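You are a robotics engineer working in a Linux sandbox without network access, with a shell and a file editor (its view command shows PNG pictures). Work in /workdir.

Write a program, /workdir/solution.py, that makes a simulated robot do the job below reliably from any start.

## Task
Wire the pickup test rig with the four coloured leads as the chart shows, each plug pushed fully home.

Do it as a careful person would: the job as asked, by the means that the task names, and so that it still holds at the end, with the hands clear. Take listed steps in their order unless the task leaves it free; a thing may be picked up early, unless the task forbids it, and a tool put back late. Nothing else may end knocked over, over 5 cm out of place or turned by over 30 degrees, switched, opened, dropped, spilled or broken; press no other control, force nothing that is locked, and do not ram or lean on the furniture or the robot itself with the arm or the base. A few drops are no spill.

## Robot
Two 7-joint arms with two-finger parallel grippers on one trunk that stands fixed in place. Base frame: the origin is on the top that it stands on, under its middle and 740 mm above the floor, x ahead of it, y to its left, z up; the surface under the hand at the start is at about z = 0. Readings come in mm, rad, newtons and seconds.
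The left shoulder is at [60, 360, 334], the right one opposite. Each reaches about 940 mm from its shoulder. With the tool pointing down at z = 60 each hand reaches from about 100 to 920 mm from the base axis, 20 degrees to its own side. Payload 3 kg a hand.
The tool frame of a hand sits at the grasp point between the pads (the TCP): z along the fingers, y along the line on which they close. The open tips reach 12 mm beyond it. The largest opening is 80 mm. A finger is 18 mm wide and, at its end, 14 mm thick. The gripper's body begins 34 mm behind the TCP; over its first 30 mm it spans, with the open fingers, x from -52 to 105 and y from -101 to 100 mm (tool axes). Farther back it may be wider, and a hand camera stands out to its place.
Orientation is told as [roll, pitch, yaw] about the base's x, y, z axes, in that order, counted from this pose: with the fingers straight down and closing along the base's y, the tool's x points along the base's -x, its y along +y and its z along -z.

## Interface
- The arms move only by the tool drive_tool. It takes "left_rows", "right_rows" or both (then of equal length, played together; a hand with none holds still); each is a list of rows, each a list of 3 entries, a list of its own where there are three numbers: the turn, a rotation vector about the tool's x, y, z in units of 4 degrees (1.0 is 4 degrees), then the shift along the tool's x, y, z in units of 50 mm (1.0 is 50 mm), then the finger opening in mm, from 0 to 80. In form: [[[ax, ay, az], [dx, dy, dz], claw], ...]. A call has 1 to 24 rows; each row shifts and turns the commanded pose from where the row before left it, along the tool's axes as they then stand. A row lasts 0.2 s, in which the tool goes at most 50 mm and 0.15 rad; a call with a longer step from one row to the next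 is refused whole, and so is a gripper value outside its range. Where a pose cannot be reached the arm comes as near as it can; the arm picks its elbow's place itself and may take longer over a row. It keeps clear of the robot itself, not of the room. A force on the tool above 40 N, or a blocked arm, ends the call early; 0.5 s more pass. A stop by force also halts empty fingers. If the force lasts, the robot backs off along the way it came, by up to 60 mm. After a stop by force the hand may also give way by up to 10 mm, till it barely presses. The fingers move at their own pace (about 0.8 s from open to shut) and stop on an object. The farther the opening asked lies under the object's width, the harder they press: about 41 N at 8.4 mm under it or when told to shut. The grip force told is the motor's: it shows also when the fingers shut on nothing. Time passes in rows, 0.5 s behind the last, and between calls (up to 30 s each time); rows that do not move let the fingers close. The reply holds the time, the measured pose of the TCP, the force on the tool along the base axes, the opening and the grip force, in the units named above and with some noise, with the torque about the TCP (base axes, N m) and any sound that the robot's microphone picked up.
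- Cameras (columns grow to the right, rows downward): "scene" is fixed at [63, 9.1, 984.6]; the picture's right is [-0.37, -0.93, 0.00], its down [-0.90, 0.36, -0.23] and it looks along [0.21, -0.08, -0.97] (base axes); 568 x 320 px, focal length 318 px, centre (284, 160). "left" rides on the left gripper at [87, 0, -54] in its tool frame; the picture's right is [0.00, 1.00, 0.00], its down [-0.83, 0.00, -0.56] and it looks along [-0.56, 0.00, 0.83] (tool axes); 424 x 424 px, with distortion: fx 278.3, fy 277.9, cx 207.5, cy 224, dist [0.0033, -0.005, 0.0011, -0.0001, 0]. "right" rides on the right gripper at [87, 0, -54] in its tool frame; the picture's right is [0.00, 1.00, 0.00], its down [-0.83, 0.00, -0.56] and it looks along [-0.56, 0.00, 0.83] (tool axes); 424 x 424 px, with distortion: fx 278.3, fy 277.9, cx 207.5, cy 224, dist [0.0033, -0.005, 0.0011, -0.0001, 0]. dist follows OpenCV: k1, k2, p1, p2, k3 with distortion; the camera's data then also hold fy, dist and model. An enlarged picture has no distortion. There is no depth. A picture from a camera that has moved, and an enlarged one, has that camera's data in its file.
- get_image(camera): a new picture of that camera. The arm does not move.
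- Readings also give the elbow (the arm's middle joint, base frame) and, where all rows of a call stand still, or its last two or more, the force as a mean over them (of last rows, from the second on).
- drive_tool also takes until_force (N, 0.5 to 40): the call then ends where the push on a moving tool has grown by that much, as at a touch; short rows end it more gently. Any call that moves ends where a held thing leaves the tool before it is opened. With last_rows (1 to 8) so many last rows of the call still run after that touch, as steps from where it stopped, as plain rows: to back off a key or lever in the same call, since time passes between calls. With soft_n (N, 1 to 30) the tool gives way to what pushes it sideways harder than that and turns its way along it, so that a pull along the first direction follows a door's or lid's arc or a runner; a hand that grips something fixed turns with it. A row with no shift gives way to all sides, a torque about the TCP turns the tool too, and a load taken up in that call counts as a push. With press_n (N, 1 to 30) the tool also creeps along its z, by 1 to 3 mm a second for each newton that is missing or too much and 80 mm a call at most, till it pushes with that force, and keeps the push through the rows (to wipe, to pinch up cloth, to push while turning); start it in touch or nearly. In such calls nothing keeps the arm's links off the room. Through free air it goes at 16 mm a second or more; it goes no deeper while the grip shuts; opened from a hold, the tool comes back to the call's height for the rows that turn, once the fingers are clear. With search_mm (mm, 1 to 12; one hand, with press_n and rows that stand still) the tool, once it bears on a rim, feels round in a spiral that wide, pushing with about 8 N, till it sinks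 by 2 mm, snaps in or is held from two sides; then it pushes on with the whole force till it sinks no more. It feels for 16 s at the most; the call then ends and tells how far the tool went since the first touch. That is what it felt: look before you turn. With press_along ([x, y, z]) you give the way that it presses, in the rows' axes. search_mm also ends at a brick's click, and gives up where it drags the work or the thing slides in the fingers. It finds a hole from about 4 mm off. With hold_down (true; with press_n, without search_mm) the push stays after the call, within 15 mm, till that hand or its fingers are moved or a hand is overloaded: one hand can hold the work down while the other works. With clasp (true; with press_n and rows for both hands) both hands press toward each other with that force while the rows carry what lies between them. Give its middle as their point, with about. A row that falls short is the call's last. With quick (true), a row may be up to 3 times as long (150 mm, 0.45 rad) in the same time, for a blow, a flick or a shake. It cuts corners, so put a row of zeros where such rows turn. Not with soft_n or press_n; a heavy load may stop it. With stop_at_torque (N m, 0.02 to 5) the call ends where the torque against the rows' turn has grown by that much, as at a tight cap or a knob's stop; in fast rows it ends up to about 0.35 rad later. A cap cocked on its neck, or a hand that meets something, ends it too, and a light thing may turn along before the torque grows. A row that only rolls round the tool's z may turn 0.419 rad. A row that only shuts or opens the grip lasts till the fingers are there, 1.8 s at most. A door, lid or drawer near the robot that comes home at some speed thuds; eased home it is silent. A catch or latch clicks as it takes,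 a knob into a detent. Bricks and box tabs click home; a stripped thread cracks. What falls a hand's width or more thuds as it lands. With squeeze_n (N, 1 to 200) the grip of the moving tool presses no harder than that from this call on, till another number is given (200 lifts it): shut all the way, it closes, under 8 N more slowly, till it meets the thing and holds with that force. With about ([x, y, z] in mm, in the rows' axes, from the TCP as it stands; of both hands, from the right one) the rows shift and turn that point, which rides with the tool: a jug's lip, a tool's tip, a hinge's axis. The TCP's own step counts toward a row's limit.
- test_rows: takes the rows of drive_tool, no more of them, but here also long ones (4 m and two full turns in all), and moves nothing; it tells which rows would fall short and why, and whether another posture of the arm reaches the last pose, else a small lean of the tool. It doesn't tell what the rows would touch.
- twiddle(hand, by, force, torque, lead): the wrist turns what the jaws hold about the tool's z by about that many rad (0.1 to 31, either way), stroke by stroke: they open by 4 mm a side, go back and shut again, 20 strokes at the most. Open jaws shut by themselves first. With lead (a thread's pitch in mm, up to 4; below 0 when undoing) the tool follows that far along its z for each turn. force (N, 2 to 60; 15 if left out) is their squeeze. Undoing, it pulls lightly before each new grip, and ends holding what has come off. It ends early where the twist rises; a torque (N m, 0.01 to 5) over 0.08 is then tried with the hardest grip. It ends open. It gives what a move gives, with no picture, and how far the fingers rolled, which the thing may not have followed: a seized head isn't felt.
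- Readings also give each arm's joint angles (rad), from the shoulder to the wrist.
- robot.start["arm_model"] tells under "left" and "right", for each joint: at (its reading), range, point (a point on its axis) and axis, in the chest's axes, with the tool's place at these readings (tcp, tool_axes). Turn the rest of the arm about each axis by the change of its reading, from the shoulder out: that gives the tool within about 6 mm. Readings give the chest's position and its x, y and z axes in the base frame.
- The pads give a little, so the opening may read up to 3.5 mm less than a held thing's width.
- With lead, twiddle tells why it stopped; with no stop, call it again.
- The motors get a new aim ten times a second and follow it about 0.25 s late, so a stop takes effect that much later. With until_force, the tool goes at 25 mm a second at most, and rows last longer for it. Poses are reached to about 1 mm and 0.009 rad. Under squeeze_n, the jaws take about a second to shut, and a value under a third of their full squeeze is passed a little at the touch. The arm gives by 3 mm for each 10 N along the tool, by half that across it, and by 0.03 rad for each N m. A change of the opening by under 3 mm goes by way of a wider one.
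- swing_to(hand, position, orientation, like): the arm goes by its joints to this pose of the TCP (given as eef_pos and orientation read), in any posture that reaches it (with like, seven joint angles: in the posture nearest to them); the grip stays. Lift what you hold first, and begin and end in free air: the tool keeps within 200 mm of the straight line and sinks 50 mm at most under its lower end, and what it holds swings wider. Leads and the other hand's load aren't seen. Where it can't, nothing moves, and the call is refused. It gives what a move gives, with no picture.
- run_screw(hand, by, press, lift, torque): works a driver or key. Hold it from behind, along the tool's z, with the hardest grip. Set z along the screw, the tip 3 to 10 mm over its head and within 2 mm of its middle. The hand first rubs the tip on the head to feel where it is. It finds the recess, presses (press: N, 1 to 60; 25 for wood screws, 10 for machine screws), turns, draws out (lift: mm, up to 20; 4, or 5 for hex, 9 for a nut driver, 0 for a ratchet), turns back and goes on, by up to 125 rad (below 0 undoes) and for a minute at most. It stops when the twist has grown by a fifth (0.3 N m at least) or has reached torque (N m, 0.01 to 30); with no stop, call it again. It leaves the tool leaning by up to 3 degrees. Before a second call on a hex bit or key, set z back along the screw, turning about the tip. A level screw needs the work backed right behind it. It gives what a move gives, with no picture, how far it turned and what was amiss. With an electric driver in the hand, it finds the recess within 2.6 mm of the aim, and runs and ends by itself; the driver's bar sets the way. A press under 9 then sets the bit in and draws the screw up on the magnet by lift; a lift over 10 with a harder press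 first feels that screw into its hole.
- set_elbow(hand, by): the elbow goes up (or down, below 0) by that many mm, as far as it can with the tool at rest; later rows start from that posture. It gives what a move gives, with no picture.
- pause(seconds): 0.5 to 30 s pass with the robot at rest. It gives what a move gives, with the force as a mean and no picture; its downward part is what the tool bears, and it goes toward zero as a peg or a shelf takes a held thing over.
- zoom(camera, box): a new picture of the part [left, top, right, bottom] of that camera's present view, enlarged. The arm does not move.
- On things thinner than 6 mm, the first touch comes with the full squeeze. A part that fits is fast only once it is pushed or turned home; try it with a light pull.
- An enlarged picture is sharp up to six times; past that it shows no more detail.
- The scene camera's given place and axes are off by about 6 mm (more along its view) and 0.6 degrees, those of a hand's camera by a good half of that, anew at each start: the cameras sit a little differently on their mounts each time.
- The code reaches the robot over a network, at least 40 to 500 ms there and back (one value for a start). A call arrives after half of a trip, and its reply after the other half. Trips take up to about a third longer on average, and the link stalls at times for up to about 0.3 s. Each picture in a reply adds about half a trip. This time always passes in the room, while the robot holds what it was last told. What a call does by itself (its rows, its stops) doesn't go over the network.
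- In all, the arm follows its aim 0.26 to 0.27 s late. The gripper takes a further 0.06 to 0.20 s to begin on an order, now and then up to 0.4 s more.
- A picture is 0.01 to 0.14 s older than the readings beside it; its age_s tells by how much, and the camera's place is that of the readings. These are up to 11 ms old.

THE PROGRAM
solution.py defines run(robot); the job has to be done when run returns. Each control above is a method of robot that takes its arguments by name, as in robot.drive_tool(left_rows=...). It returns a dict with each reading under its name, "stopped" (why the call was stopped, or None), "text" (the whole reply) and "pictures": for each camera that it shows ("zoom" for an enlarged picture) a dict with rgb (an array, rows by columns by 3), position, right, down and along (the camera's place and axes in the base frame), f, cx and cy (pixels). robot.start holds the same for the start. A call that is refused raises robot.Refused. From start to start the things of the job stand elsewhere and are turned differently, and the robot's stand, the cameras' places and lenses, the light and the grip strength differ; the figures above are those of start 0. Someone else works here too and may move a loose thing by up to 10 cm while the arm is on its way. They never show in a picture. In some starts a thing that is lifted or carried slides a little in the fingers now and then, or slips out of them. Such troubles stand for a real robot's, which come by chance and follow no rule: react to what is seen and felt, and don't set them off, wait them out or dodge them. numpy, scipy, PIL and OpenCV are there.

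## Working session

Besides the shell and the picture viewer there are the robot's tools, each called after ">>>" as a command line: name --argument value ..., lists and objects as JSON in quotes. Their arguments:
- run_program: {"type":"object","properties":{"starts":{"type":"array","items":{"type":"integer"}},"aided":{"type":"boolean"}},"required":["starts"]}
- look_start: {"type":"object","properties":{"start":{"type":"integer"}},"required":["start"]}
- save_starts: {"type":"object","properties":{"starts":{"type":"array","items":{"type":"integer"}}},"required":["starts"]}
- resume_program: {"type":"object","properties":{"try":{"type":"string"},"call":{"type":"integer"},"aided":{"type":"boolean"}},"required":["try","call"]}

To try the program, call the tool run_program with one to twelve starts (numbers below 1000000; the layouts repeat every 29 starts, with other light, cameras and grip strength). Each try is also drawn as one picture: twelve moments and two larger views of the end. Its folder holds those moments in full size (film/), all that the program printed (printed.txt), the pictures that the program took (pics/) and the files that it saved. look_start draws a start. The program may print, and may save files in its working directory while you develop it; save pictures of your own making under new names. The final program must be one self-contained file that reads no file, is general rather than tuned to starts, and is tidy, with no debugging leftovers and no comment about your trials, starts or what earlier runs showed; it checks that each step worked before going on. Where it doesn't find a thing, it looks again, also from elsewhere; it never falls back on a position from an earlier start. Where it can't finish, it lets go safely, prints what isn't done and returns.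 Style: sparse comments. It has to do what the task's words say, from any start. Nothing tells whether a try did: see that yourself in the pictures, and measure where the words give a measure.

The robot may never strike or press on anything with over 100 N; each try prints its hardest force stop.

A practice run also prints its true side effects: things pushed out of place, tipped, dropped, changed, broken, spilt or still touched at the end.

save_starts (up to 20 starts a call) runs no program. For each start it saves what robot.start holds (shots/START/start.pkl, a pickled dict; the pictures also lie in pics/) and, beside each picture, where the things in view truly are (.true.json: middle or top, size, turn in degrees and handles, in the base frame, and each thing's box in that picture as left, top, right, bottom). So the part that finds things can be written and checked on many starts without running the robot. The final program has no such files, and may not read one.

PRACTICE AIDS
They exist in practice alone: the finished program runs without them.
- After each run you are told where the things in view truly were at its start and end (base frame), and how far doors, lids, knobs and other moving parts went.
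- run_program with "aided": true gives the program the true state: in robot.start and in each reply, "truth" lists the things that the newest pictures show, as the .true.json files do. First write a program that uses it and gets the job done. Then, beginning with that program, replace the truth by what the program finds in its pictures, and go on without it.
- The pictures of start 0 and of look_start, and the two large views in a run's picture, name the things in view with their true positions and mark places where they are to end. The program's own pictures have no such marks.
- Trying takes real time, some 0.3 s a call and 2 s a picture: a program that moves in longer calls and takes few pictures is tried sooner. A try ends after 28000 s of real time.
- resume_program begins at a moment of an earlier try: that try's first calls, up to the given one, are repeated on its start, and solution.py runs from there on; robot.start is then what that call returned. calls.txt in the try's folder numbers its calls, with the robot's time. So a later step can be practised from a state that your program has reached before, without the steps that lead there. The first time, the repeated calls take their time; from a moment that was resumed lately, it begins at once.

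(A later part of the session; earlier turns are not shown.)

```bash
cd /workdir && cat src/d_plug.py src/d_trace.py src/e_arm.py
```

```text
class Plug:
    def __init__(self, colour, middle, axis, score=0.0):
        self.colour, self.middle, self.axis, self.score = colour, middle, unit(axis), score

    def at(self, along):
        return self.middle + along * self.axis

    def distance(self, points):
        return np.minimum(segment_distance(points, self.at(TAIL + 4), self.at(BARREL_FRONT - 4)) - BARREL_R,
                          segment_distance(points, self.at(0), self.at(TIP - SHAFT_R)) - SHAFT_R)

    def same_as(self, other):
        return np.linalg.norm(self.at(BARREL_MIDDLE) - other.at(BARREL_MIDDLE)) < 11

    def in_base(self, tcp, axes):
        return Plug(self.colour, tcp + axes @ self.middle, axes @ self.axis, self.score)

    def in_fingers(self, tcp, axes):
        """The plug in the frame of a tool whose shut fingers have centred it."""
        return Plug(self.colour, (self.middle - tcp) @ axes * [1, 0, 1], self.axis @ axes * [1, 0, 1], self.score)


def outline_probes(blur):
    """Pairs of points just in and outside the barrel's outline, in the axes of probe_points."""
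    inner, outer = [], []
    for d, side in itertools.product((0.5 * blur, 1.5 * blur), (-1, 1)):
        for along in np.linspace(BARREL_REAR + 2, BARREL_FRONT - 2, 7):
            inner.append([along, side * (BARREL_R - d), 0, 0])
            outer.append([along, side * (BARREL_R + d), 0, 0])
        for end, way in ((BARREL_FRONT, 1), (BARREL_REAR, -1)):
            for across in (4.2, 5.4):
                rim = way * np.sqrt(BARREL_R ** 2 - across ** 2)
                inner.append([end, side * across, rim, -way * d])
                outer.append([end, side * across, rim, way * d])
    return np.array(inner), np.array(outer)


BODY_PROBES = np.array([[s, n, 0, 0] for s in np.linspace(-22, 4, 6) for n in (-4, 0, 4)])
TAIL_PROBES = np.array([[s, n, 0, 0] for s in (-30, -32, -34) for n in (-1.3, 1.3)])
SHAFT_PROBES = np.array([[s, n, 0, 0] for s in (16, 22, 28, 33) for n in (-1.3, 1.3)])


def probe_points(view, middles, axes, probes):
    """Probes count along the axis, across it, toward the end's rim, and along the axis as the picture shows it."""
    sight = unit(middles - view.eye)
    across = unit(np.cross(axes, sight))
    flat, depth = np.cross(sight, across), np.cross(across, axes)
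    rim = depth * np.sign((depth * flat).sum(-1, keepdims=True))
    return middles[:, None] + probes @ np.stack([axes, across, rim, flat], 1)


def probes_seen(view, plug, probes):
    slant = plug.axis @ unit(plug.middle - view.eye)
    beyond = probes[:, 0] - BARREL_FRONT if slant > 0 else BARREL_REAR - probes[:, 0]
    behind_barrel = (beyond > 0) & (beyond * np.sqrt(1 - slant ** 2) < BARREL_R * abs(slant) + 1)
    return view.sees(probe_points(view, plug.middle[None], plug.axis[None], probes)) & ~behind_barrel


def plug_scores(view, near, middles, axes, blur):
    """How well plugs at these poses near another one fit the view (about 1 at best), and how much of it shows."""
    groups = [*outline_probes(blur), BODY_PROBES, TAIL_PROBES, SHAFT_PROBES]
    cuts = np.cumsum([len(group) for group in groups])[:-1]
    points = probe_points(view, middles, axes, np.vstack(groups))
    values, black = (np.split(view.sample(view.map(name), points), cuts, 1) for name in (near.colour, "black"))
    seen = np.split(probes_seen(view, near, np.vstack(groups)), cuts, 1)
    ground = np.median(values[1], 1, keepdims=True)
    terms = [(0.55, np.clip(values[0] - values[1], -1, 1), seen[0] & seen[1]),
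             (0.2, 2 * ramp(values[2] - ground, 0, 0.8) - 1, seen[2]),
             (0.2, black[3] - ramp(values[3], 0, 1), seen[3]), (0.05, 1 - 2 * black[4], seen[4])]
    return (sum(weight * (value * shown).mean(1) for weight, value, shown in terms),
            sum(weight * shown.mean() for weight, _, shown in terms))


def refine(plug, views, shifts, tilts, rounds=6, blur=2.0):
    """The best fit near a pose; the rows of shifts (mm) and tilts (rad) span the freedom that it has."""
    random = np.random.default_rng(0)
    shifts, tilts = np.reshape(shifts, (-1, 3)), np.reshape(tilts, (-1, 3))
    start = plug
    mean = np.zeros(len(shifts) + len(tilts))
    spread = np.eye(len(mean))

    def poses(x):
        return start.middle + x[:, :len(shifts)] @ shifts, unit(start.axis + x[:, len(shifts):] @ tilts)

    for width in np.geomspace(blur, 0.8, rounds):
        x = random.multivariate_normal(mean, spread, 300)
        total = sum(plug_scores(view, plug, *poses(x), width)[0] for view in views)
        best = x[np.argsort(0.004 * (x ** 2).sum(1) - total)[:25]]
        mean, spread = best.mean(0), 1.5 * np.cov(best.T) + 1e-4 * np.eye(len(mean))
        plug = Plug(plug.colour, *(v[0] for v in poses(mean[None])))
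    fits = [plug_scores(view, plug, plug.middle[None], plug.axis[None], 1.6) for view in views]
    plug.score = sum(fit[0] for fit, _ in fits) / max(sum(shown for _, shown in fits), 0.7)
    return plug


def refine_loose(plug, views, mm):
    """Fits a loose plug; it is taken to lie flat on the table unless it clearly does not."""
    side = unit(np.cross(Z, plug.axis))
    free = refine(plug, views, mm * np.eye(3), mm / 35 * np.array([side, np.cross(plug.axis, side)]), 7)
    flat = Plug(plug.colour, free.middle * [1, 1, 0] + BARREL_R * Z, free.axis * [1, 1, 0])
    flat = refine(flat, views, 2 * np.eye(3)[:2], 0.05 * side, 5)
    return flat if flat.score > free.score - 0.12 or free.at(BARREL_MIDDLE)[2] < BARREL_R + 1.5 else free


def rough_scores(view, colour, middles, axes):
    inside = [[s, n, 0, 0] for s in (-23, -9, 5) for n in (-3.5, 3.5)]
    outside = [[s, side * n, 0, 0] for s, n in ((-21, 10), (-9, 10), (3, 10), (-30, 5), (12, 5)) for side in (-1, 1)]
    points = probe_points(view, middles, axes, np.array(inside + outside + [[-30, 0, 0, 0], [-33, 0, 0, 0]], float))
    values, black = view.sample(view.map(colour), points), view.sample(view.map("black"), points[:, -2:])
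    ground = np.median(values[:, 6:16], 1, keepdims=True)
    values = ramp(values - np.minimum(ground, 0.3), 0, 0.8)
    return 0.75 * (values[:, :6].mean(1) - values[:, 6:16].mean(1)) + 0.25 * black.mean(1)


def lying_plugs(view, colour, allowed):
    """What looks like plugs of one colour on the table, best first."""
    grid = level_grid(np.arange(0.0, 640, 1.5), np.arange(-520.0, 420, 1.5), BARREL_R)
    disc = cv2.getStructuringElement(cv2.MORPH_ELLIPSE, (7, 7)).astype(np.float32)
    filled = cv2.filter2D(np.maximum(view.sample(view.map(colour), grid), -0.5), -1, disc / disc.sum())
    bumps = cv2.morphologyEx(filled, cv2.MORPH_TOPHAT, np.ones((27, 27))) * (filled > 0.3) * view.frames(grid)
    seeds, bumps = grid[::2, ::2][bumps[::2, ::2] > 0.6], bumps[::2, ::2][bumps[::2, ::2] > 0.6]
    seeds = seeds[allowed(seeds)][np.argsort(-bumps[allowed(seeds)])[:2500]]
    if not len(seeds):
        return []
    bearings = np.radians(np.arange(0, 360, 12))
    axes = np.tile(np.column_stack([np.cos(bearings), np.sin(bearings), 0 * bearings]), (len(seeds), 1))
    barrels = np.repeat(seeds, len(bearings), 0)
    middles = barrels - axes * BARREL_MIDDLE
    scores = np.concatenate([rough_scores(view, colour, middles[i:i + 6000], axes[i:i + 6000])
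                             for i in range(0, len(axes), 6000)])
    found = []
    for _ in range(6):
        k = scores.argmax()
        if scores[k] < 0.35:
            break
        rough, side = Plug(colour, middles[k], axes[k]), np.cross(Z, axes[k])
        scores[rough.distance(barrels) < 3] = 0
        plug = refine(rough, [view], [2.5 * axes[k], 1.5 * side], 0.1 * side, 4)
        if plug.score > 0.4 and not any(plug.same_as(other) for other in found):
            found.append(plug)
    return sorted(found, key=lambda plug: -plug.score)


def place_in_depth(plug, view, views):
    """Slides and tilts a plug along the lines of sight of one view till it fits all of them."""
    heights = np.array(list(itertools.product(np.arange(4.0, 130, 3), repeat=2)))
    rear, front = (view.at_height(view.project(plug.at(along)), z[:, None])
                   for along, z in zip((BARREL_REAR, BARREL_FRONT), heights.T))
    fits = abs(np.linalg.norm(front - rear, axis=1) / (BARREL_FRONT - BARREL_REAR) - 1) < 0.2
    axes = unit(front - rear)[fits]
    middles = (front + rear)[fits] / 2 - BARREL_MIDDLE * axes
    total = sum(rough_scores(other, plug.colour, middles, axes) * other.frames(middles) for other in views)
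    k = (total + 0.25 * (abs(heights[fits] - BARREL_R).max(1) < 1)).argmax()
    return Plug(plug.colour, middles[k], axes[k], total[k] / len(views))


def cable_scores(view, colour, points, tangents, rig):
    """How much a view looks like a cable at these points; where it cannot tell, a little above nothing."""
    across = unit(np.cross(tangents, points - view.eye))
    probes = points[:, None] + np.array([-5.0, -0.8, 0.8, 5])[:, None] * across[:, None]
    values = view.sample(view.map(colour), probes)
    middle = values[:, 1:3].mean(1)
    ridge = np.clip(middle - (values[:, 0] + values[:, 3]) / 2, 0, 0.7) / 0.7 * ramp(middle, 0, 0.3)
    behind_box = rig.distance(points + (view.eye - points) * ((40 - points[:, 2:]) / view.eye[2]).clip(0)) < 0
    return np.where(view.sees(points) & ~behind_box, ridge, 0.15)


def trace_cable(plug, views, rig, length):
    """Points along the cable from a plug's tail on, as far as the views bear them out."""
    random = np.random.default_rng(0)
    paths = plug.at(TAIL) + random.normal(0, 1.5, (200, 1, 3))
    tangents, gains = unit(random.normal(0, 0.15, (200, 3)) - plug.axis), np.zeros((200, 1))
    for _ in range(int(length / CABLE_STEP)):
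        parent = np.repeat(np.arange(len(paths)), 16)
        bend = random.normal(0, 0.17, (len(parent), 3))
        ahead = unit(tangents[parent] + bend)
        points = paths[parent, -1] + CABLE_STEP * ahead
        scores = np.array([cable_scores(view, plug.colour, points, ahead, rig) for view in views])
        buried = np.maximum(1 - points[:, 2], 0) + np.maximum(-rig.distance(points) - 3, 0)
        gain = (scores.mean(0) + np.sort(scores, 0)[-2]) / 2 - 0.8 * (bend ** 2).sum(1) - 0.2 * buried
        order = np.argsort(-gains[parent].sum(1) - gain)
        cells = np.column_stack([points[order] / 2, ahead[order] * 4]).round()
        keep = order[np.sort(np.unique(cells, axis=0, return_index=True)[1])[:400]]
        paths = np.concatenate([paths[parent[keep]], points[keep, None]], 1)
        tangents, gains = ahead[keep], np.column_stack([gains[parent[keep]], gain[keep]])
    return paths[0, :np.cumsum(gains[0] - 0.3).argmax() + 1]


ROOM_Y = 522.0
HAND_BALLS = 15
POST = np.array([[10, 0, z, 28] for z in range(100, 900, 40)] + [[10, 0, 10, 55], [45, 0, 75, 38]], float)


def apply(matrices, vectors):
    return (matrices @ vectors[..., None])[..., 0]


def angle_about(axis, u, v):
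    return np.arctan2(np.cross(u, v) @ axis, (u * v).sum(-1) - (u @ axis) * (v @ axis))


def two_turns(first, second, u, v, sign):
    """The angles about two perpendicular axes, the second one turned first, that take u to v."""
    a, b = v @ first, u @ second
    rest = (u * u).sum(-1) - a ** 2 - b ** 2
    middle = np.column_stack([a, b, sign * np.sqrt(np.where(rest < 0, np.nan, rest))])
    middle = middle @ [first, second, np.cross(first, second)]
    return angle_about(first, middle, v), angle_about(second, u, middle)


def ball_gaps(these, those):
    apart = np.linalg.norm(these[..., None, :3] - those[..., None, :, :3], axis=-1)
    return (apart - these[..., None, 3] - those[..., None, :, 3]).min((-1, -2))


class Arm:
    """Where the joints put the links, and which joint angles give a pose of the tool."""

    def __init__(self, reading, name):
        model, chest = reading["arm_model"][name], np.array(reading["chest axes"])
        self.zero = np.array(model["at"])
        self.low, self.high = np.array(model["range"]).T
        self.points, self.tcp = (reading["chest position"] + np.array(model[k]) @ chest for k in ("point", "tcp"))
        self.axes, self.tool = unit(np.array(model["axis"]) @ chest), (np.array(model["tool_axes"]) @ chest).T

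    def turned(self, joint, angles):
        cross, angles = np.cross(np.eye(3), self.axes[joint]), angles[:, None, None]
        return np.eye(3) + np.sin(angles) * cross + (1 - np.cos(angles)) * (cross @ cross)

    def chain(self, q):
        """Joint points, joint axes, TCP and tool axes for rows of joint angles."""
        rotation, origin = np.tile(np.eye(3), (len(q), 1, 1)), np.zeros((len(q), 3))
        points, axes = [], []
        for joint, angles in enumerate((q - self.zero).T):
            points.append(origin + rotation @ self.points[joint])
            axes.append(rotation @ self.axes[joint])
            rotation = rotation @ self.turned(joint, angles)
            origin = points[-1] - rotation @ self.points[joint]
        return points, axes, origin + rotation @ self.tcp, rotation @ self.tool

    def postures(self, tcp, tool):
        """The elbow-up postures for a pose, one for each small step of the last joint."""
        shoulder, elbow, wrist, flange = self.points[[0, 3, 4, 6]]
        t7 = np.linspace(self.low[6], self.high[6], 160) - self.zero[6]
        whole = tool @ self.tool.T
        r6 = whole @ self.turned(6, -t7)
        reach = shoulder - tcp - whole @ (flange - self.tcp) - r6 @ (wrist - flange)
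        fore, upper = wrist - elbow, shoulder - elbow
        cosine = (fore @ fore + upper @ upper - (reach ** 2).sum(1)) / (2 * np.sqrt((fore @ fore) * (upper @ upper)))
        bend = angle_about(self.axes[3], fore, upper)
        t4 = bend - np.sign(bend) * np.arccos(np.where(abs(cosine) > 1, np.nan, cosine))
        found = []
        for wrist_sign, shoulder_sign in itertools.product((1, -1), repeat=2):
            t5, t6 = two_turns(*self.axes[4:6], apply(r6.transpose(0, 2, 1), reach),
                               self.turned(3, -t4) @ upper - fore, wrist_sign)
            r3 = r6 @ self.turned(5, -t6) @ self.turned(4, -t5) @ self.turned(3, -t4)
            t1, t2 = two_turns(*self.axes[:2], np.tile(self.axes[2], (len(t7), 1)), r3 @ self.axes[2], shoulder_sign)
            t3 = angle_about(self.axes[2], self.axes[3], self.turned(1, -t2) @ self.turned(0, -t1) @ r3 @ self.axes[3])
            found.append(np.column_stack([t1, t2, t3, t4, t5, t6, t7]))
        q = (np.vstack(found) + self.zero - self.low) % (2 * np.pi) + self.low
        return q[((q > self.low + 0.05) & (q < self.high - 0.05)).all(1) & (abs(q[:, 2]) < 1.3)]

    def strain(self, q):
        """A cost for postures with the elbow or forearm twisted, the wrist straight or a joint near its end."""
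        ends = np.maximum(0.3 - np.minimum(q - self.low, self.high - q), 0)
        return (2 * q[:, 2] ** 2 + 0.5 * q[:, 4] ** 2 + 60 * (ends ** 2).sum(1)
                + 6 * np.maximum(0.5 - q[:, 5], 0) ** 2)

    def balls(self, q):
        """The arm as balls (x, y, z, radius): eight from the base to the upper arm, seven on to the wrist, the hand."""
        p, axis, tcp, tool = self.chain(q)
        balls = [(p[0] * [1, 1, 0.1] - 35 * X, 115), (p[0] * [1, 1, 0.35], 88), (p[0] * [1, 1, 0.65], 82)]
        balls += [(p[0] + d * axis[1], 62) for d in (-68, 68)] + [(p[0] + t * (p[2] - p[0]), 62) for t in (.3, .6, .85)]
        forearm = axis[4] * np.sign(((p[3] - p[4]) * axis[4]).sum(1, keepdims=True))
        balls += [(p[3] + d * axis[3], 58) for d in (-55, 55)] + [(p[4] + d * forearm, 62) for d in (300, 200, 100)]
        balls += [(p[4] + d * axis[5], 55) for d in (-50, 50)]
        balls += [(tcp + tool @ place, r) for place, r in (
            ([0, 0, -207], 55), ([0, 0, -140], 48), ([0, -72, -66], 34), ([0, 72, -66], 34), ([-15, 0, -66], 38),
            ([94, 0, -67], 22), ([0, 0, -10], 24))]
        return np.stack([np.column_stack([place, np.full(len(q), r)]) for place, r in balls], 1)

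    def clearance(self, q, others, rig):
        """The least gap to the room, to the arm's own upper parts and to other balls."""
        balls = self.balls(q)
        places, radii = balls[:, 8:, :3], balls[:, 8:, 3]
        room = np.minimum(ROOM_Y - abs(places[..., 1]), places[..., 2] + 25)
        if rig:
            room = np.minimum(room, rig.distance(places) + 25)
            back = (CHART_FOOT - rig.to_rig(places)[..., 0]) * 0.85 + places[..., 2] * 0.52
            room = np.minimum(room, np.maximum(back, places[..., 2] - CHART_TOP))
        return np.min([(room - radii).min(1), ball_gaps(balls[:, HAND_BALLS:], balls[:, :8]),
                       ball_gaps(balls[:, 5:], others)], 0)
```

```bash
cd /workdir && cat src/f_hand.py src/g_grasp.py
```

```text
def keeps_near_line(tcps):
    """Whether a path is one that the robot accepts for a single swing."""
    ends = tcps[0], tcps[-1] + 1e-3
    return segment_distance(tcps, *ends).max() < 165 and tcps[:, 2].min() > min(end[2] for end in ends) - 30


class Hand:
    def __init__(self, bot, name, side):
        self.bot, self.name, self.side = bot, name, side
        self.claw = float(np.clip(self.gap, 0, 80))
        self.aim = self.pose
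        self.arm = Arm(bot.reading, name)
        self.camera = Camera(bot.reading["pictures"][name], *self.pose)
        self.parking = np.array([420.0, 330 * side, 500]), upright(-110 * side)

    @property
    def pose(self):
        tcp, angles = (self.bot.reading[f"{self.name}_{key}"] for key in ("eef_pos", "orientation"))
        return np.array(tcp, float), Rotation.from_euler("xyz", angles).as_matrix() @ DOWN

    @property
    def joints(self):
        return np.array(self.bot.reading[f"{self.name}_joint angles"])

    @property
    def gap(self):
        return self.bot.reading[f"{self.name}_finger_gap"]

    @property
    def force(self):
        return np.array(self.bot.reading[f"{self.name}_force"])

    @property
    def other(self):
        return self.bot.right if self is self.bot.left else self.bot.left

    def clearance(self, q, other=None):
        balls = self.other.arm.balls((self.other.joints if other is None else other)[None])[0]
        balls[HAND_BALLS:, 3] += 12
        return self.arm.clearance(q, np.vstack([balls, POST]), self.bot.rig)

    def posture(self, tcp, axes, near=None, other=None):
        """The cost of the easiest free posture for a pose, and its joint angles."""
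        q = self.arm.postures(tcp, axes)
        if not len(q):
            return np.inf, None
        cost = self.arm.strain(q) + (0 if near is None else 4 * ((q - near) ** 2).sum(1))
        best = np.argsort(cost)[:60:3]
        gap = self.clearance(q[best], other)
        cost = cost[best] + np.where(gap > 2, (np.maximum(18 - gap, 0) / 10) ** 2, np.inf)
        return (cost.min(), q[best][cost.argmin()]) if cost.min() < np.inf else (np.inf, None)

    def route(self, goal, tether, attempt):
        """A posture to pass on the way to another one; at the first attempt None if the straight way is free."""
        start, random = self.joints, np.random.default_rng(attempt)
        ends = np.array([start, goal])
        margins = np.minimum(22, (self.clearance(ends) - 3 + np.outer(np.arange(20), [3, 0]) +
                                  np.outer(np.arange(20)[::-1], [0, 3])).min(1))
        tcps = self.arm.chain(ends)[2]
        floor = min(tcps[:, 2].min() - 12, 290)
        leash = np.inf if tether is None else max(np.linalg.norm(tcps - tether, axis=1).max() + 15, 250)
        for spread in np.r_[0.1 * max(attempt - 1, 0), np.linspace(0.1, 0.7, 200)]:
            via = np.clip((start + goal) / 2 + spread * random.normal(size=7), self.arm.low + 0.1, self.arm.high - 0.1)
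            path = np.vstack([np.linspace(start, via, 10), np.linspace(via, goal, 10)])
            tcps = self.arm.chain(path)[2]
            held_back = tether is not None and np.linalg.norm(tcps - tether, axis=1).max() > leash
            if tcps[:, 2].min() > floor and not held_back and (self.clearance(path) > margins).all():
                if not spread and not attempt and keeps_near_line(tcps):
                    return None
                if keeps_near_line(tcps[:10]) and keeps_near_line(tcps[10:]):
                    return via
        raise Trouble(f"the {self.name} arm has no free way")

    def swing(self, tcp, axes, like):
        angles = Rotation.from_matrix(axes @ DOWN).as_euler("xyz")
        reply = self.bot.call("swing_to", hand=self.name, position=tcp.tolist(), orientation=angles.tolist(),
                              like=like.tolist())
        self.arrive(reply, (tcp, axes))

    def arrive(self, reply, goal):
        tcp, axes = self.aim = self.pose
        if reply["stopped"]:
            raise Trouble(f"the {self.name} hand was stopped: {reply['stopped']}")
        if np.linalg.norm(tcp - goal[0]) > 9 or angle_between(axes, goal[1]) > 3:
            raise Trouble(f"the {self.name} hand fell short")
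        self.aim = goal

    def go(self, tcp, axes, near=None, tether=None):
        """A move through free air, by the joints."""
        _, goal = self.posture(tcp, axes, near)
        if goal is None:
            raise Trouble(f"the {self.name} arm cannot reach {tcp.round()}")
        for attempt in range(5):
            via = self.route(goal, tether, attempt)
            with contextlib.suppress(Refusal):
                if via is not None:
                    self.swing(*(v[0] for v in self.arm.chain(via[None])[2:]), via)
                return self.swing(tcp, axes, goal)
        raise Trouble(f"the {self.name} arm found no way")

    def edge(self, tcp, axes):
        """A short and exact move in the present posture."""
        try:
            self.swing(tcp, axes, self.joints)
        except Refusal:
            self.shift(tcp - self.aim[0], 15)

    def back_off(self, distance):
        tcp, axes = self.pose
        self.edge(tcp - distance * axes[:, 2], axes)

    def park(self):
        if np.linalg.norm(self.pose[0] - self.parking[0]) > 5:
            self.go(*self.parking)
        if self.claw < 80:
            self.set_claw(80)

    def still(self, count=1):
        return [[[0, 0, 0], [0, 0, 0], self.claw]] * count

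    def drive(self, rows, **options):
        return self.bot.call("drive_tool", **{f"{self.name}_rows": rows}, **options)

    def shift(self, by, step=30.0, until_force=None):
        """A straight move; tells whether a touch ended it."""
        tcp, axes = self.aim
        count = int(np.clip(np.ceil(np.linalg.norm(by) / step), 1, 24))
        rows = [[[0, 0, 0], (by @ axes / 50 / count).tolist(), self.claw]] * count
        reply = self.drive(rows, **({"until_force": until_force} if until_force else {}))
        if until_force and reply["stopped"]:
            self.aim = self.pose
            return True
        self.arrive(reply, (tcp + by, axes))
        return False

    def press(self, force, rows, **options):
        """Pushes straight down; tells whether something was heard to snap in."""
        reply = self.drive(self.still(rows), press_n=force, press_along=(-Z @ self.pose[1]).tolist(), **options)
        self.aim = self.pose
        return "snap" in reply["text"]

    def set_claw(self, gap):
        self.claw = float(gap)
        self.drive(self.still())

    def holds_shaft(self):
        return 3.2 < self.gap < 7.2

    def holds_barrel(self):
        return 10.5 < self.gap < 15

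    def put_down(self):
        """Lowers the hand till it or its load touches, lets go and rises."""
        height = self.aim[0][2]
        if height > 90:
            self.shift((90 - height) * Z)
        self.shift((12 - self.aim[0][2]) * Z, 5, until_force=3)
        self.set_claw(self.gap + 10)
        self.shift(110 * Z)

    def look(self, at=None, radius=0.0):
        """A picture from the hand at rest, enlarged around a point if one is given."""
        camera, (tcp, axes) = self.camera, self.pose
        half = camera.size.min() / 2
        middle = camera.size / 2
        if at is not None:
            d = ((at - tcp) @ axes - camera.place) @ camera.axes
            half = np.clip(camera.f * radius * np.linalg.norm(d) / d[2] ** 2, half / 6, half)
            middle = np.clip(camera.centre + camera.f * d[:2] / d[2], half, camera.size - half)
        box = [int(round(v)) for v in (*(middle - half), *(middle + half))]
        picture = self.bot.robot.zoom(camera=self.name, box=box)["pictures"]["zoom"]
        return View(picture, camera, [(*hand.pose, hand.gap) for hand in (self, self.other)])

    def aiming(self, target, distance, axes):
        """The pose from which the camera looks straight at a point."""
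        return target - axes @ (distance * self.camera.axes[:, 2] + self.camera.place), axes


class Bot:
    def __init__(self, robot):
        self.robot, self.reading, self.rig = robot, robot.start, None
        self.left, self.right = Hand(self, "left", 1), Hand(self, "right", -1)
        self.hands = [self.left, self.right]

    def call(self, tool, **arguments):
        try:
            self.reading = getattr(self.robot, tool)(**arguments)
        except self.robot.Refused as refusal:
            raise Refusal(f"{tool} was refused: {refusal}") from None
        return self.reading

    def rest(self):
        self.call("pause", seconds=0.5)


HOVER = 105.0


@functools.lru_cache(None)
def hand_points(opening):
    boxes = hand_boxes(opening)
    return surface_points(boxes[:6], 5.0), surface_points(boxes[6:9], 12.0)


class Grasp:
    """A tool pose from above on a plug or a piece of cable. With way 1 the camera is on the side of the tip."""

    def __init__(self, rig, plug, along, opening, way, skew, roll, lean):
        self.plug, self.opening = plug, float(opening)
        self.hand = self.joints = self.cost = None
        slope = np.degrees(np.arcsin(way * plug.axis[2]))
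        lean += slope - np.clip(slope, -12, 12)
        self.axes = turn(Z, skew) @ frame(-Z, way * plug.axis) @ turn(X, roll) @ turn(Y, lean)
        held = plug.at(along)
        floor = SOCKET_Z if rig.distance(held * [1, 1, 0] + 20 * Z) < 0 else 0.0
        tips = np.array([[x, y, 11.8] for x in (-7, 7) for y in (-opening / 2 - 14, opening / 2 + 14)])
        self.depth = max(1.5, ((tips @ self.axes[2]).min() + held[2] - floor - 1.0) / self.axes[2, 2])
        self.tcp = held - self.depth * self.axes[:, 2]

    def clearance(self, rig, others):
        fingers, body = (self.tcp + points @ self.axes.T for points in hand_points(self.opening))
        points = np.vstack([fingers, body])
        gap = min(rig.distance(points[points[:, 2] < 70]).min(initial=50), body[:, 2].min() - 16,
                  self.plug.distance(fingers).min() + 1, 4 * (10 - self.depth))
        for other in others if gap > 0 else []:
            if np.linalg.norm(other.middle - self.tcp) < 170:
                near = points[np.linalg.norm(points - other.middle, axis=1) < TIP + 10]
                gap = min(gap, other.distance(near).min(initial=50))
        return gap

    def clutter(self, view, colours):
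        """How much of the ground under the fingertips is covered by leads, and between them by other leads."""
        half, xs = self.opening / 2, np.arange(-9, 10, 3)
        under = level_grid(xs, np.outer([-1, 1], half + np.arange(-2, 16, 3)).ravel(), 9)
        between = level_grid(xs, np.outer([-1, 1], np.linspace(5, half, 3)).ravel(), 9)
        areas = [(under, colour) for colour in colours] + [(between, c) for c in colours if c != self.plug.colour]
        return max(ramp(view.sample(view.map(colour), area @ self.axes.T + self.tcp), 0.3, 0.8).mean()
                   for area, colour in areas)


def shaft_grips(plug):
    options = itertools.product((20, 14), (0, -12, 12, -24, 24), (0, -4, 4, -8, 8), (0, 10, -10))
    return [(abs(skew) / 10 + abs(roll) / 5 + abs(lean) / 10 + (opening < 20), (plug, 24, opening, 1, skew, roll, lean))
            for opening, skew, roll, lean in options]


def cable_grips(colour, path):
    """Grips on a cable that is given from its loose plug on; the nearer to the plug, the better."""
    grips = []
    for k in range(2, len(path) - 1, 2):
        tangent = unit(path[k - 1] - path[k + 1])
        if abs(tangent[2]) < 0.75:
            piece = Plug(colour, np.r_[path[k, :2], max(path[k, 2], 6.0)], tangent * [1, 1, 0])
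            piece.reach = k * CABLE_STEP
            grips += [(abs(piece.reach - 20) / 30 + abs(skew) / 15 + 3 * abs(tangent[2]) + (opening < 26),
                       (piece, 0, opening, way, skew, 0, 0))
                      for opening, way, skew in itertools.product((26, 18), (1, -1), (0, -25, 25))]
    return grips


def plan_grasp(grips, hands, others, view, colours):
    """The cheapest of the grips that one of the hands can reach without touching anything else, or None."""
    tickets, postures_left = itertools.count(), 70
    queue = sorted((cost, next(tickets), grip, None, None) for cost, grip in grips)
    while queue and hands:
        cost, _, grip, hand, joints = heapq.heappop(queue)
        rig = hands[0].bot.rig
        grasp = Grasp(rig, *grip)
        if hand is None:
            gap = grasp.clearance(rig, others)
            if gap > 0.8:
                cost += max(0, 4 - gap) + 20 * grasp.clutter(view, colours) + 1
                for hand in hands:
                    heapq.heappush(queue, (cost, next(tickets), grip, hand, None))
        elif joints is not None:
            if hand.posture(grasp.tcp + HOVER * Z, grasp.axes, joints)[1] is not None:
                grasp.hand, grasp.joints, grasp.cost = hand, joints, cost
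                return grasp
        elif postures_left:
            postures_left -= 1
            strain, joints = hand.posture(grasp.tcp, grasp.axes)
            if joints is not None:
                cost += strain + 0.25 * (joints[6] + 0.8) ** 2 - 1
                heapq.heappush(queue, (cost, next(tickets), grip, hand, joints))
    return None
```

```bash
cd /workdir && cat src/h_job.py
```

```text
WIRING = {"white": (7, 6), "yellow": (1, 5), "blue": (3, 2), "red": (0, 4)}
BARREL_TILT = 23.0
HOME_Z = 51.0
OFFERS = [(15, 60, -15, -1), (15, 60, -30, -1), (15, 30, 0, -1), (15, 30, 15, -1), (60, -60, 30, 1)]


class Job:
    def __init__(self, robot):
        self.bot = Bot(robot)
        self.wiring = WIRING
        self.seated = {}
        self.misses = []
        self.setbacks = collections.Counter()

    @property
    def rig(self):
        return self.bot.rig

    def survey(self):
        bot = self.bot
        for hand in bot.hands:
            hand.claw = 80.0
            hand.shift(np.array([-20, 0, max(10, 380 - hand.pose[0][2])]), 45)
            hand.park()
        views = []
        for hand in bot.hands:
            side = hand.side
            for x, y in ((400, -60 + 70 * side), (400, -60), (470, -60), (330, -60)):
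                hand.go(np.array([x, y, 300.0]), upright(0, 34))
                view = hand.look()
                table = view.sample(view.rgb, level_grid(np.arange(140.0, 320, 2), np.arange(y - 150.0, y + 150, 2), 0))
                hand.camera.grey = np.median(table.reshape(-1, 3), 0)
                bot.rig = find_rig(view)
                if self.rig:
                    break
            else:
                raise Trouble("the rig was not found")
            views.append(view)
            if side * self.rig.origin[1] >= 0:
                hand.go(self.rig.to_base([-30, 0, 360]), upright(0, -18))
                hand.look()
                for y in (-130, 130):
                    hand.look(self.rig.to_base([190, y, 130]), 170)
            for along, yaw, pitch, distance in ((-40, 35, 25, 175), (50, -40, -5, 190), (0, -110, 15, 170)):
                target = self.rig.to_base([0, along + 30 * side, SOCKET_Z])
                poses = [hand.aiming(target, distance + more, upright(yaw * side, pitch)) for more in (0, 25, 50)]
                with contextlib.suppress(Trouble):
                    hand.go(*min(poses, key=lambda pose: hand.posture(*pose)[0] + pose[0][2] / 15))
                    views.append(hand.look(target, 105))
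            hand.park()
            views += [hand.look(self.rig.to_base([0, along, SOCKET_Z]), 110) for along in (-110, 130)]
        bot.rig = calibrate(views, self.rig)
        if not self.rig:
            raise Trouble("the sockets were not seen well enough")

    def standing(self):
        return [Plug(colour, self.rig.sockets[k] * [1, 1, 0] + HOME_Z * Z, -Z) for k, colour in self.seated.items()]

    def anchor(self, colour):
        """Where the cable leaves the seated plug of a lead, or None."""
        return next((plug.at(TAIL) for plug in self.standing() if plug.colour == colour), None)

    def plugs_in(self, view, colour):
        """Candidates in one view, leaving out the seated plugs and the arms' bases."""
        balls = np.vstack([hand.arm.balls(hand.joints[None])[0, :5] - [0, 0, 0, 15] for hand in self.bot.hands]
                          + [[*plug.at(BARREL_MIDDLE), 16] for plug in self.standing()])

        def allowed(points):
            sight = unit(points - view.eye)
            aside = np.linalg.norm(np.cross(sight[:, None], balls[:, :3] - view.eye), axis=-1)
            nearer = sight @ (balls[:, :3] - view.eye).T < np.linalg.norm(points - view.eye, axis=-1, keepdims=True)
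            return ~((aside < balls[:, 3]) & nearer).any(1)

        if colour not in view.plugs:
            view.plugs[colour] = lying_plugs(view, colour, allowed) if self.loose(colour) else []
        return view.plugs[colour]

    def loose(self, colour):
        return 2 - list(self.seated.values()).count(colour)

    def neighbours(self, plug, view):
        """The other plugs that a view shows, and the seated ones."""
        found = [other for colour in self.wiring for other in self.plugs_in(view, colour) if other.score > 0.55]
        line = [plug.at(BARREL_MIDDLE), view.at_height(view.project(plug.at(BARREL_MIDDLE)), BARREL_R) - 0.01 * Z]
        return [other for other in found if segment_distance(other.at(BARREL_MIDDLE), *line) > 11] + self.standing()

    def find(self, colour, wide):
        """The loose plugs of a lead in a wide view from each hand, each with its enlarged views."""
        guesses = [place_in_depth(plug, view, wide) for view in wide for plug in self.plugs_in(view, colour)]
        found, tried = [], []
        for guess in sorted(guesses, key=lambda plug: -plug.score)[:8]:
            sure = sum(plug.score > 0.75 for plug, _ in found)
            if sure < self.loose(colour) and not any(guess.same_as(other) for other in tried + self.standing()):
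                views = [hand.look(guess.middle, 50) for hand in self.bot.hands]
                plug = refine_loose(guess, views, 2.5)
                known = [other for other, _ in found] + self.standing()
                if plug.score > 0.5 and abs(plug.axis[2]) < 0.85 and not any(plug.same_as(other) for other in known):
                    found.append((plug, views))
                tried += [guess, plug]
        found.sort(key=lambda item: -item[0].score)
        return [item for item in found[:self.loose(colour)] if item[0].score > found[0][0].score - 0.2]

    def choose(self, found, wide, alone=False):
        """The best grasp on the plugs found, with that plug's views. Alone, other loose plugs are left out."""
        options = []
        for plug, views in found:
            view = min(wide, key=lambda view: np.linalg.norm((view.eye - plug.middle)[:2]))
            hands = [hand for hand in self.bot.hands
                     if not any(by is hand and plug.same_as(missed) for by, missed in self.misses)]
            others = self.standing() if alone else self.neighbours(plug, view)
            grasp = plan_grasp(shaft_grips(plug), hands, others, view, self.wiring)
            if grasp and grasp.cost < 8 + 3 * self.setbacks[plug.colour]:
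                # The plug that lies nearer to the boxes goes first, so that the easier one is left.
                options.append((grasp.cost + min(self.rig.distance(plug.middle), 90) / 30, grasp, views))
        return min(options, key=lambda option: option[0])[1:] if options else None

    def come_down(self, grasp):
        hand = grasp.hand
        hand.set_claw(grasp.opening)
        if angle_between(grasp.axes, hand.aim[1]) > 5:
            hand.go(grasp.tcp + 90 * Z, grasp.axes, grasp.joints)
        hand.swing(grasp.tcp + 17 * Z, grasp.axes, grasp.joints)
        if hand.shift(-17 * Z, 4, until_force=4):
            hand.shift(0.8 * Z)
        if hand.pose[0][2] > grasp.tcp[2] + 10.8 - grasp.depth:
            raise Trouble("the fingers came down on something")

    def pick(self, grasp, far_views):
        """Looks again from close by, grips the plug by its shaft and tells how it lies in the fingers."""
        hand, plug = grasp.hand, grasp.plug
        hand.go(grasp.tcp + HOVER * Z, grasp.axes, grasp.joints)
        view = hand.look(plug.middle, 75)
        if refine(plug, [view], 2 * np.eye(3)[:2], 0.05 * np.cross(Z, plug.axis)).score < 0.4:
            raise Trouble("the plug is not where it was seen")
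        plug = refine_loose(plug, [view, view] + far_views, 1.5)
        plug = refine(plug, [view], np.eye(3)[:2], 0.03 * np.cross(Z, plug.axis), 4, 1.3)
        grasp = plan_grasp(shaft_grips(plug), [hand], self.neighbours(plug, view), view, self.wiring)
        if not grasp:
            raise Trouble("there is no room for the fingers")
        self.come_down(grasp)
        hand.set_claw(0)
        if not hand.holds_shaft():
            hand.set_claw(grasp.opening)
            raise Trouble("the fingers did not close on the plug")
        return plug.in_fingers(*hand.pose)

    def lift(self, hand, height, anchor):
        tcp = hand.aim[0]
        slack = 0 if anchor is None else 30 * unit((anchor - tcp) * [1, 1, 0]) * (np.linalg.norm(anchor - tcp) > 220)
        hand.shift(20 * Z, 10)
        hand.shift(max(height - tcp[2] - 20, 10) * Z + slack)

    def open_spot(self, plug, grasp, others, view):
        """How far to carry a cable so that its plug comes to lie in the open."""
        spots = level_grid(self.rig.origin[0] - np.arange(105.0, 190, 20), np.arange(-250.0, 151, 20), 7).reshape(-1, 3)
        ways = (spots - plug) * [1, 1, 0]
        lengths = np.linalg.norm(ways, axis=1)
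        around = spots[:, None] + level_grid(*[np.arange(-40.0, 41, 4)] * 2, 0).reshape(-1, 3)
        cost = lengths / 70 + np.maximum(50 - lengths, 0) / 5 + np.maximum(240 - spots[:, 0], 0) / 50
        cost += sum(15 * ramp(view.sample(view.map(colour), around), 0.3, 0.8).mean(1)
                    for colour in self.wiring if colour != grasp.plug.colour)
        cost += sum(np.maximum(55 - other.distance(spots), 0) / 12 for other in others)
        anchor = self.anchor(grasp.plug.colour)
        if anchor is not None:
            span = np.linalg.norm(grasp.tcp + ways - anchor, axis=1)
            cost += np.maximum(span + grasp.plug.reach + 70 - CABLE_LENGTH, 0) / 15
        for k in np.argsort(cost)[:30]:
            if grasp.hand.posture(grasp.tcp + ways[k], grasp.axes, grasp.joints)[0] < 12:
                return ways[k]
        raise Trouble("there is no open place within reach")

    def tow(self, plug, views):
        """Draws a plug that cannot be gripped into the open by its cable, traced from it or from its seated mate."""
        seated = plug.axis[2] < -0.99
        path = trace_cable(plug, views, self.rig, CABLE_LENGTH if seated else 240)
        end = path[-1] if seated else plug.middle
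        others = self.neighbours(plug, views[0])
        grips = cable_grips(plug.colour, path[:10:-1] if seated else path)
        grasp = plan_grasp(grips, self.bot.hands, others + [plug], views[0], self.wiring)
        if not grasp:
            raise Trouble(f"the {plug.colour} cable cannot be gripped")
        hand, way = grasp.hand, self.open_spot(end, grasp, others, views[0])
        rise = 15 + min(0.8 * grasp.plug.reach + 70, 170) * (self.rig.to_rig(end)[0] > -30)
        hand.go(grasp.tcp + HOVER * Z, grasp.axes, grasp.joints)
        self.come_down(grasp)
        hand.set_claw(0)
        if hand.gap < 7:
            hand.shift(rise * Z, 10, until_force=5)
            hand.shift(way, 10, until_force=5)
            hand.shift(min(grasp.tcp[2] + 4 - hand.aim[0][2], -1) * Z, 10, until_force=4)
        hand.set_claw(grasp.opening)
        hand.shift(110 * Z)

    def station(self, giver, held, toward, anchor):
        """Where to hand a plug over, and from which side: easy for both arms and within the cable's reach."""
        side, options, random = giver.side, [], np.random.default_rng(self.setbacks.total())
        for back, y, (lean, yaw, roll, way) in itertools.product((130, 170), range(-250, 101, 50), OFFERS):
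            pose = (np.array([self.rig.origin[0] - back, y, 210.0]),
                    turn(Z, yaw * side) @ turn(Y, roll) @ upright(-90 * side, -lean))
            cost = abs(y - toward) / 120 + max(0, 250 - pose[0][0]) / 80
            if anchor is not None:
                span = np.linalg.norm(held.in_base(*pose).at(TAIL - 50) - anchor - 50 * Z)
                cost += (max(0, span - 190) / 35) ** 2
            options.append((cost + random.uniform(0, min(self.setbacks[held.colour], 2)), pose, way * side))
        best, bound = None, np.inf
        for cost, pose, way in sorted(options, key=lambda option: option[0]):
            if cost + 0.4 > bound:
                break
            strain, joints = giver.posture(*pose)
            if cost + strain < bound:
                goal, axes = barrel_pose(held.in_base(*pose), pose[1], way)
                cost += strain + giver.other.posture(goal - 70 * axes[:, 2], axes, other=joints)[0]
                if cost < bound:
                    best, bound = (pose, way), cost
        if best is None:
            raise Trouble("there is no place to hand the plug over")
        return best

    def hand_over(self, giver, held, toward, anchor):
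        """The two grips close at right angles, so that together they centre and align the plug."""
        taker = giver.other
        pose, way = self.station(giver, held, toward, anchor)
        giver.go(*pose, tether=anchor)
        if not giver.holds_shaft():
            raise Trouble("the plug slipped out")
        plug = held.in_base(*giver.pose)
        goal, axes = barrel_pose(plug, giver.pose[1], way)
        taker.go(goal - 70 * axes[:, 2], axes)
        taker.set_claw(38)
        taker.edge(goal - 40 * axes[:, 2], axes)
        taker.shift(40 * axes[:, 2], 5, until_force=8)
        if (goal - taker.pose[0]) @ axes[:, 2] < 5:
            taker.set_claw(0)
        if not taker.holds_barrel():
            taker.set_claw(38)
            taker.shift(-80 * axes[:, 2], 20)
            raise Trouble("the plug was not handed over")
        held = plug.in_fingers(*taker.pose)
        giver.set_claw(36)
        taker.shift(-80 * axes[:, 2], 20)
        giver.park()
        return held

    def insert(self, hand, held, k, anchor):
        socket = self.rig.sockets[k]

        def over(height):
            axes = upright(self.rig.yaw, np.degrees(np.arctan2(-held.axis[0], held.axis[2])))
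            return socket + height * Z - axes @ held.at(TIP), axes

        def depth():
            return socket[2] - held.in_base(*hand.pose).at(TIP)[2]

        hand.go(*over(100), tether=anchor)
        if not hand.holds_barrel():
            raise Trouble("the plug slipped out")
        hand.look(held.in_base(*hand.pose).middle, 45)
        hand.edge(*over(40))
        hand.edge(*over(6))
        hand.shift(-20 * Z, 4, until_force=5)
        snapped = depth() < 7 and hand.press(16, 10, search_mm=7)
        if depth() < 7:
            hand.edge(*over(40))
            raise Trouble("the plug did not find the socket")
        for _ in range(3):
            snapped |= hand.press(18, 14, soft_n=1)
            hand.set_claw(20)
            if snapped:
                break
            hand.edge(*over(-min(depth(), 18)))
            hand.set_claw(0)
        hand.set_claw(20)
        self.seated[k] = held.colour
        hand.back_off(35)
        hand.shift(np.array([-30, 0, 130]))
        hand.park()
        if not snapped:
            raise Trouble("the plug did not snap in")

    def wire(self, grasp, views):
        """Puts one plug into a free socket of its lead."""
        giver, colour = grasp.hand, grasp.plug.colour
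        anchor = self.anchor(colour)
        try:
            held = self.pick(grasp, views)
        except Trouble:
            self.misses.append((giver, grasp.plug))
            raise
        free = [k for k in self.wiring[colour] if k not in self.seated]
        k = min(free, key=lambda k: abs(self.rig.sockets[k][1] - grasp.plug.at(TAIL - 60)[1]))
        self.lift(giver, 125, anchor)
        held = self.hand_over(giver, held, (grasp.tcp[1] + self.rig.sockets[k][1]) / 2, anchor)
        self.insert(giver.other, held, k, anchor)

    def fetch(self, colour, found):
        """Looks at a lead from right above; takes a plug if that shows a way, else tows it."""
        seated = [plug for plug in self.standing() if plug.colour == colour]
        places = [plug.middle for plug, _ in found] or [self.rig.sockets[k] for k in self.wiring[colour]]
        y = np.clip(np.mean(places, 0)[1] + 90 * (self.setbacks[colour] % 3 - 1) * (not found), -260, 200)
        hand = self.bot.left if y > -60 else self.bot.right
        hand.go(np.array([self.rig.origin[0] - 80, y, 330]), upright(0, 20))
        wide = [hand.look(np.array([self.rig.origin[0] - 110, y, 0]), 260), hand.other.look()]
        found = self.find(colour, wide) or found
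        if not found and not seated:
            raise Trouble(f"no {colour} plug was found")
        plug = found[self.setbacks[colour] % len(found)][0] if found else seated[0]
        target, radius = (plug.at(TAIL - 50), 150) if found else (plug.middle - 60 * X, 230)
        views = [hand.look(target, radius), hand.other.look(target, radius)]
        hand.park()
        choice = self.choose(found, wide[:1])
        if choice:
            return self.wire(*choice)
        self.misses.clear()
        self.tow(plug, views + [hand.look(target, radius)])
        self.setbacks[colour] += 1

    def step(self, leads):
        """Works on the first of the leads that no other loose plug is in the way of."""
        wide = [hand.look(self.rig.to_base([-140, 40 * hand.side, 0]), 230) for hand in self.bot.hands]
        found = {}
        try:
            for colour in leads:
                found[colour] = self.find(colour, wide)
                choice = self.choose(found[colour], wide)
                if choice:
                    return self.wire(*choice)
                if not self.choose(found[colour], wide, alone=True):
                    break
            self.fetch(colour, found[colour])
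        except Trouble:
            self.setbacks[colour] += 1

    def lay_down(self, hand):
        tcp = hand.pose[0]
        hand.shift(max(170 - tcp[2], 10) * Z)
        poses = [(np.array([self.rig.origin[0] - back, y, 70.0]), upright(yaw, -15 * hand.holds_barrel()))
                 for back in (110, 150) for y in (-170, -90, -10, 70) for yaw in range(-135, 181, 45)]
        spot, axes = min(poses, key=lambda pose: hand.posture(*pose)[0] + np.linalg.norm(pose[0] - tcp) / 100)
        hand.go(spot + 50 * Z, axes)
        hand.put_down()

    def recover(self):
        """Lays down what the hands hold and parks them."""
        for hand in sorted(self.bot.hands, key=lambda hand: hand.claw == 0 and hand.gap > 2):
            hand.aim = hand.pose
            if hand.claw == 0 and hand.gap > 2:
                self.lay_down(hand)
            elif hand.pose[0][2] < 150:
                hand.shift((150 - hand.pose[0][2]) * Z)
            hand.park()

    def run(self):
        self.survey()
        while True:
            leads = [colour for colour in self.wiring if self.loose(colour) and self.setbacks[colour] < 8]
            if not leads:
                break
            self.step(sorted(leads, key=lambda colour: self.setbacks[colour] // 3))
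            self.recover()
        print("seated", len(self.seated), "setbacks", dict(self.setbacks))


def barrel_pose(plug, holder_axes, way):
    """The tool pose that takes a barrel from behind while another hand holds the shaft."""
    return plug.at(-18), frame(turn(holder_axes[:, 2], way * BARREL_TILT) @ plug.axis, -plug.axis)


def run(robot):
    Job(robot).run()
```

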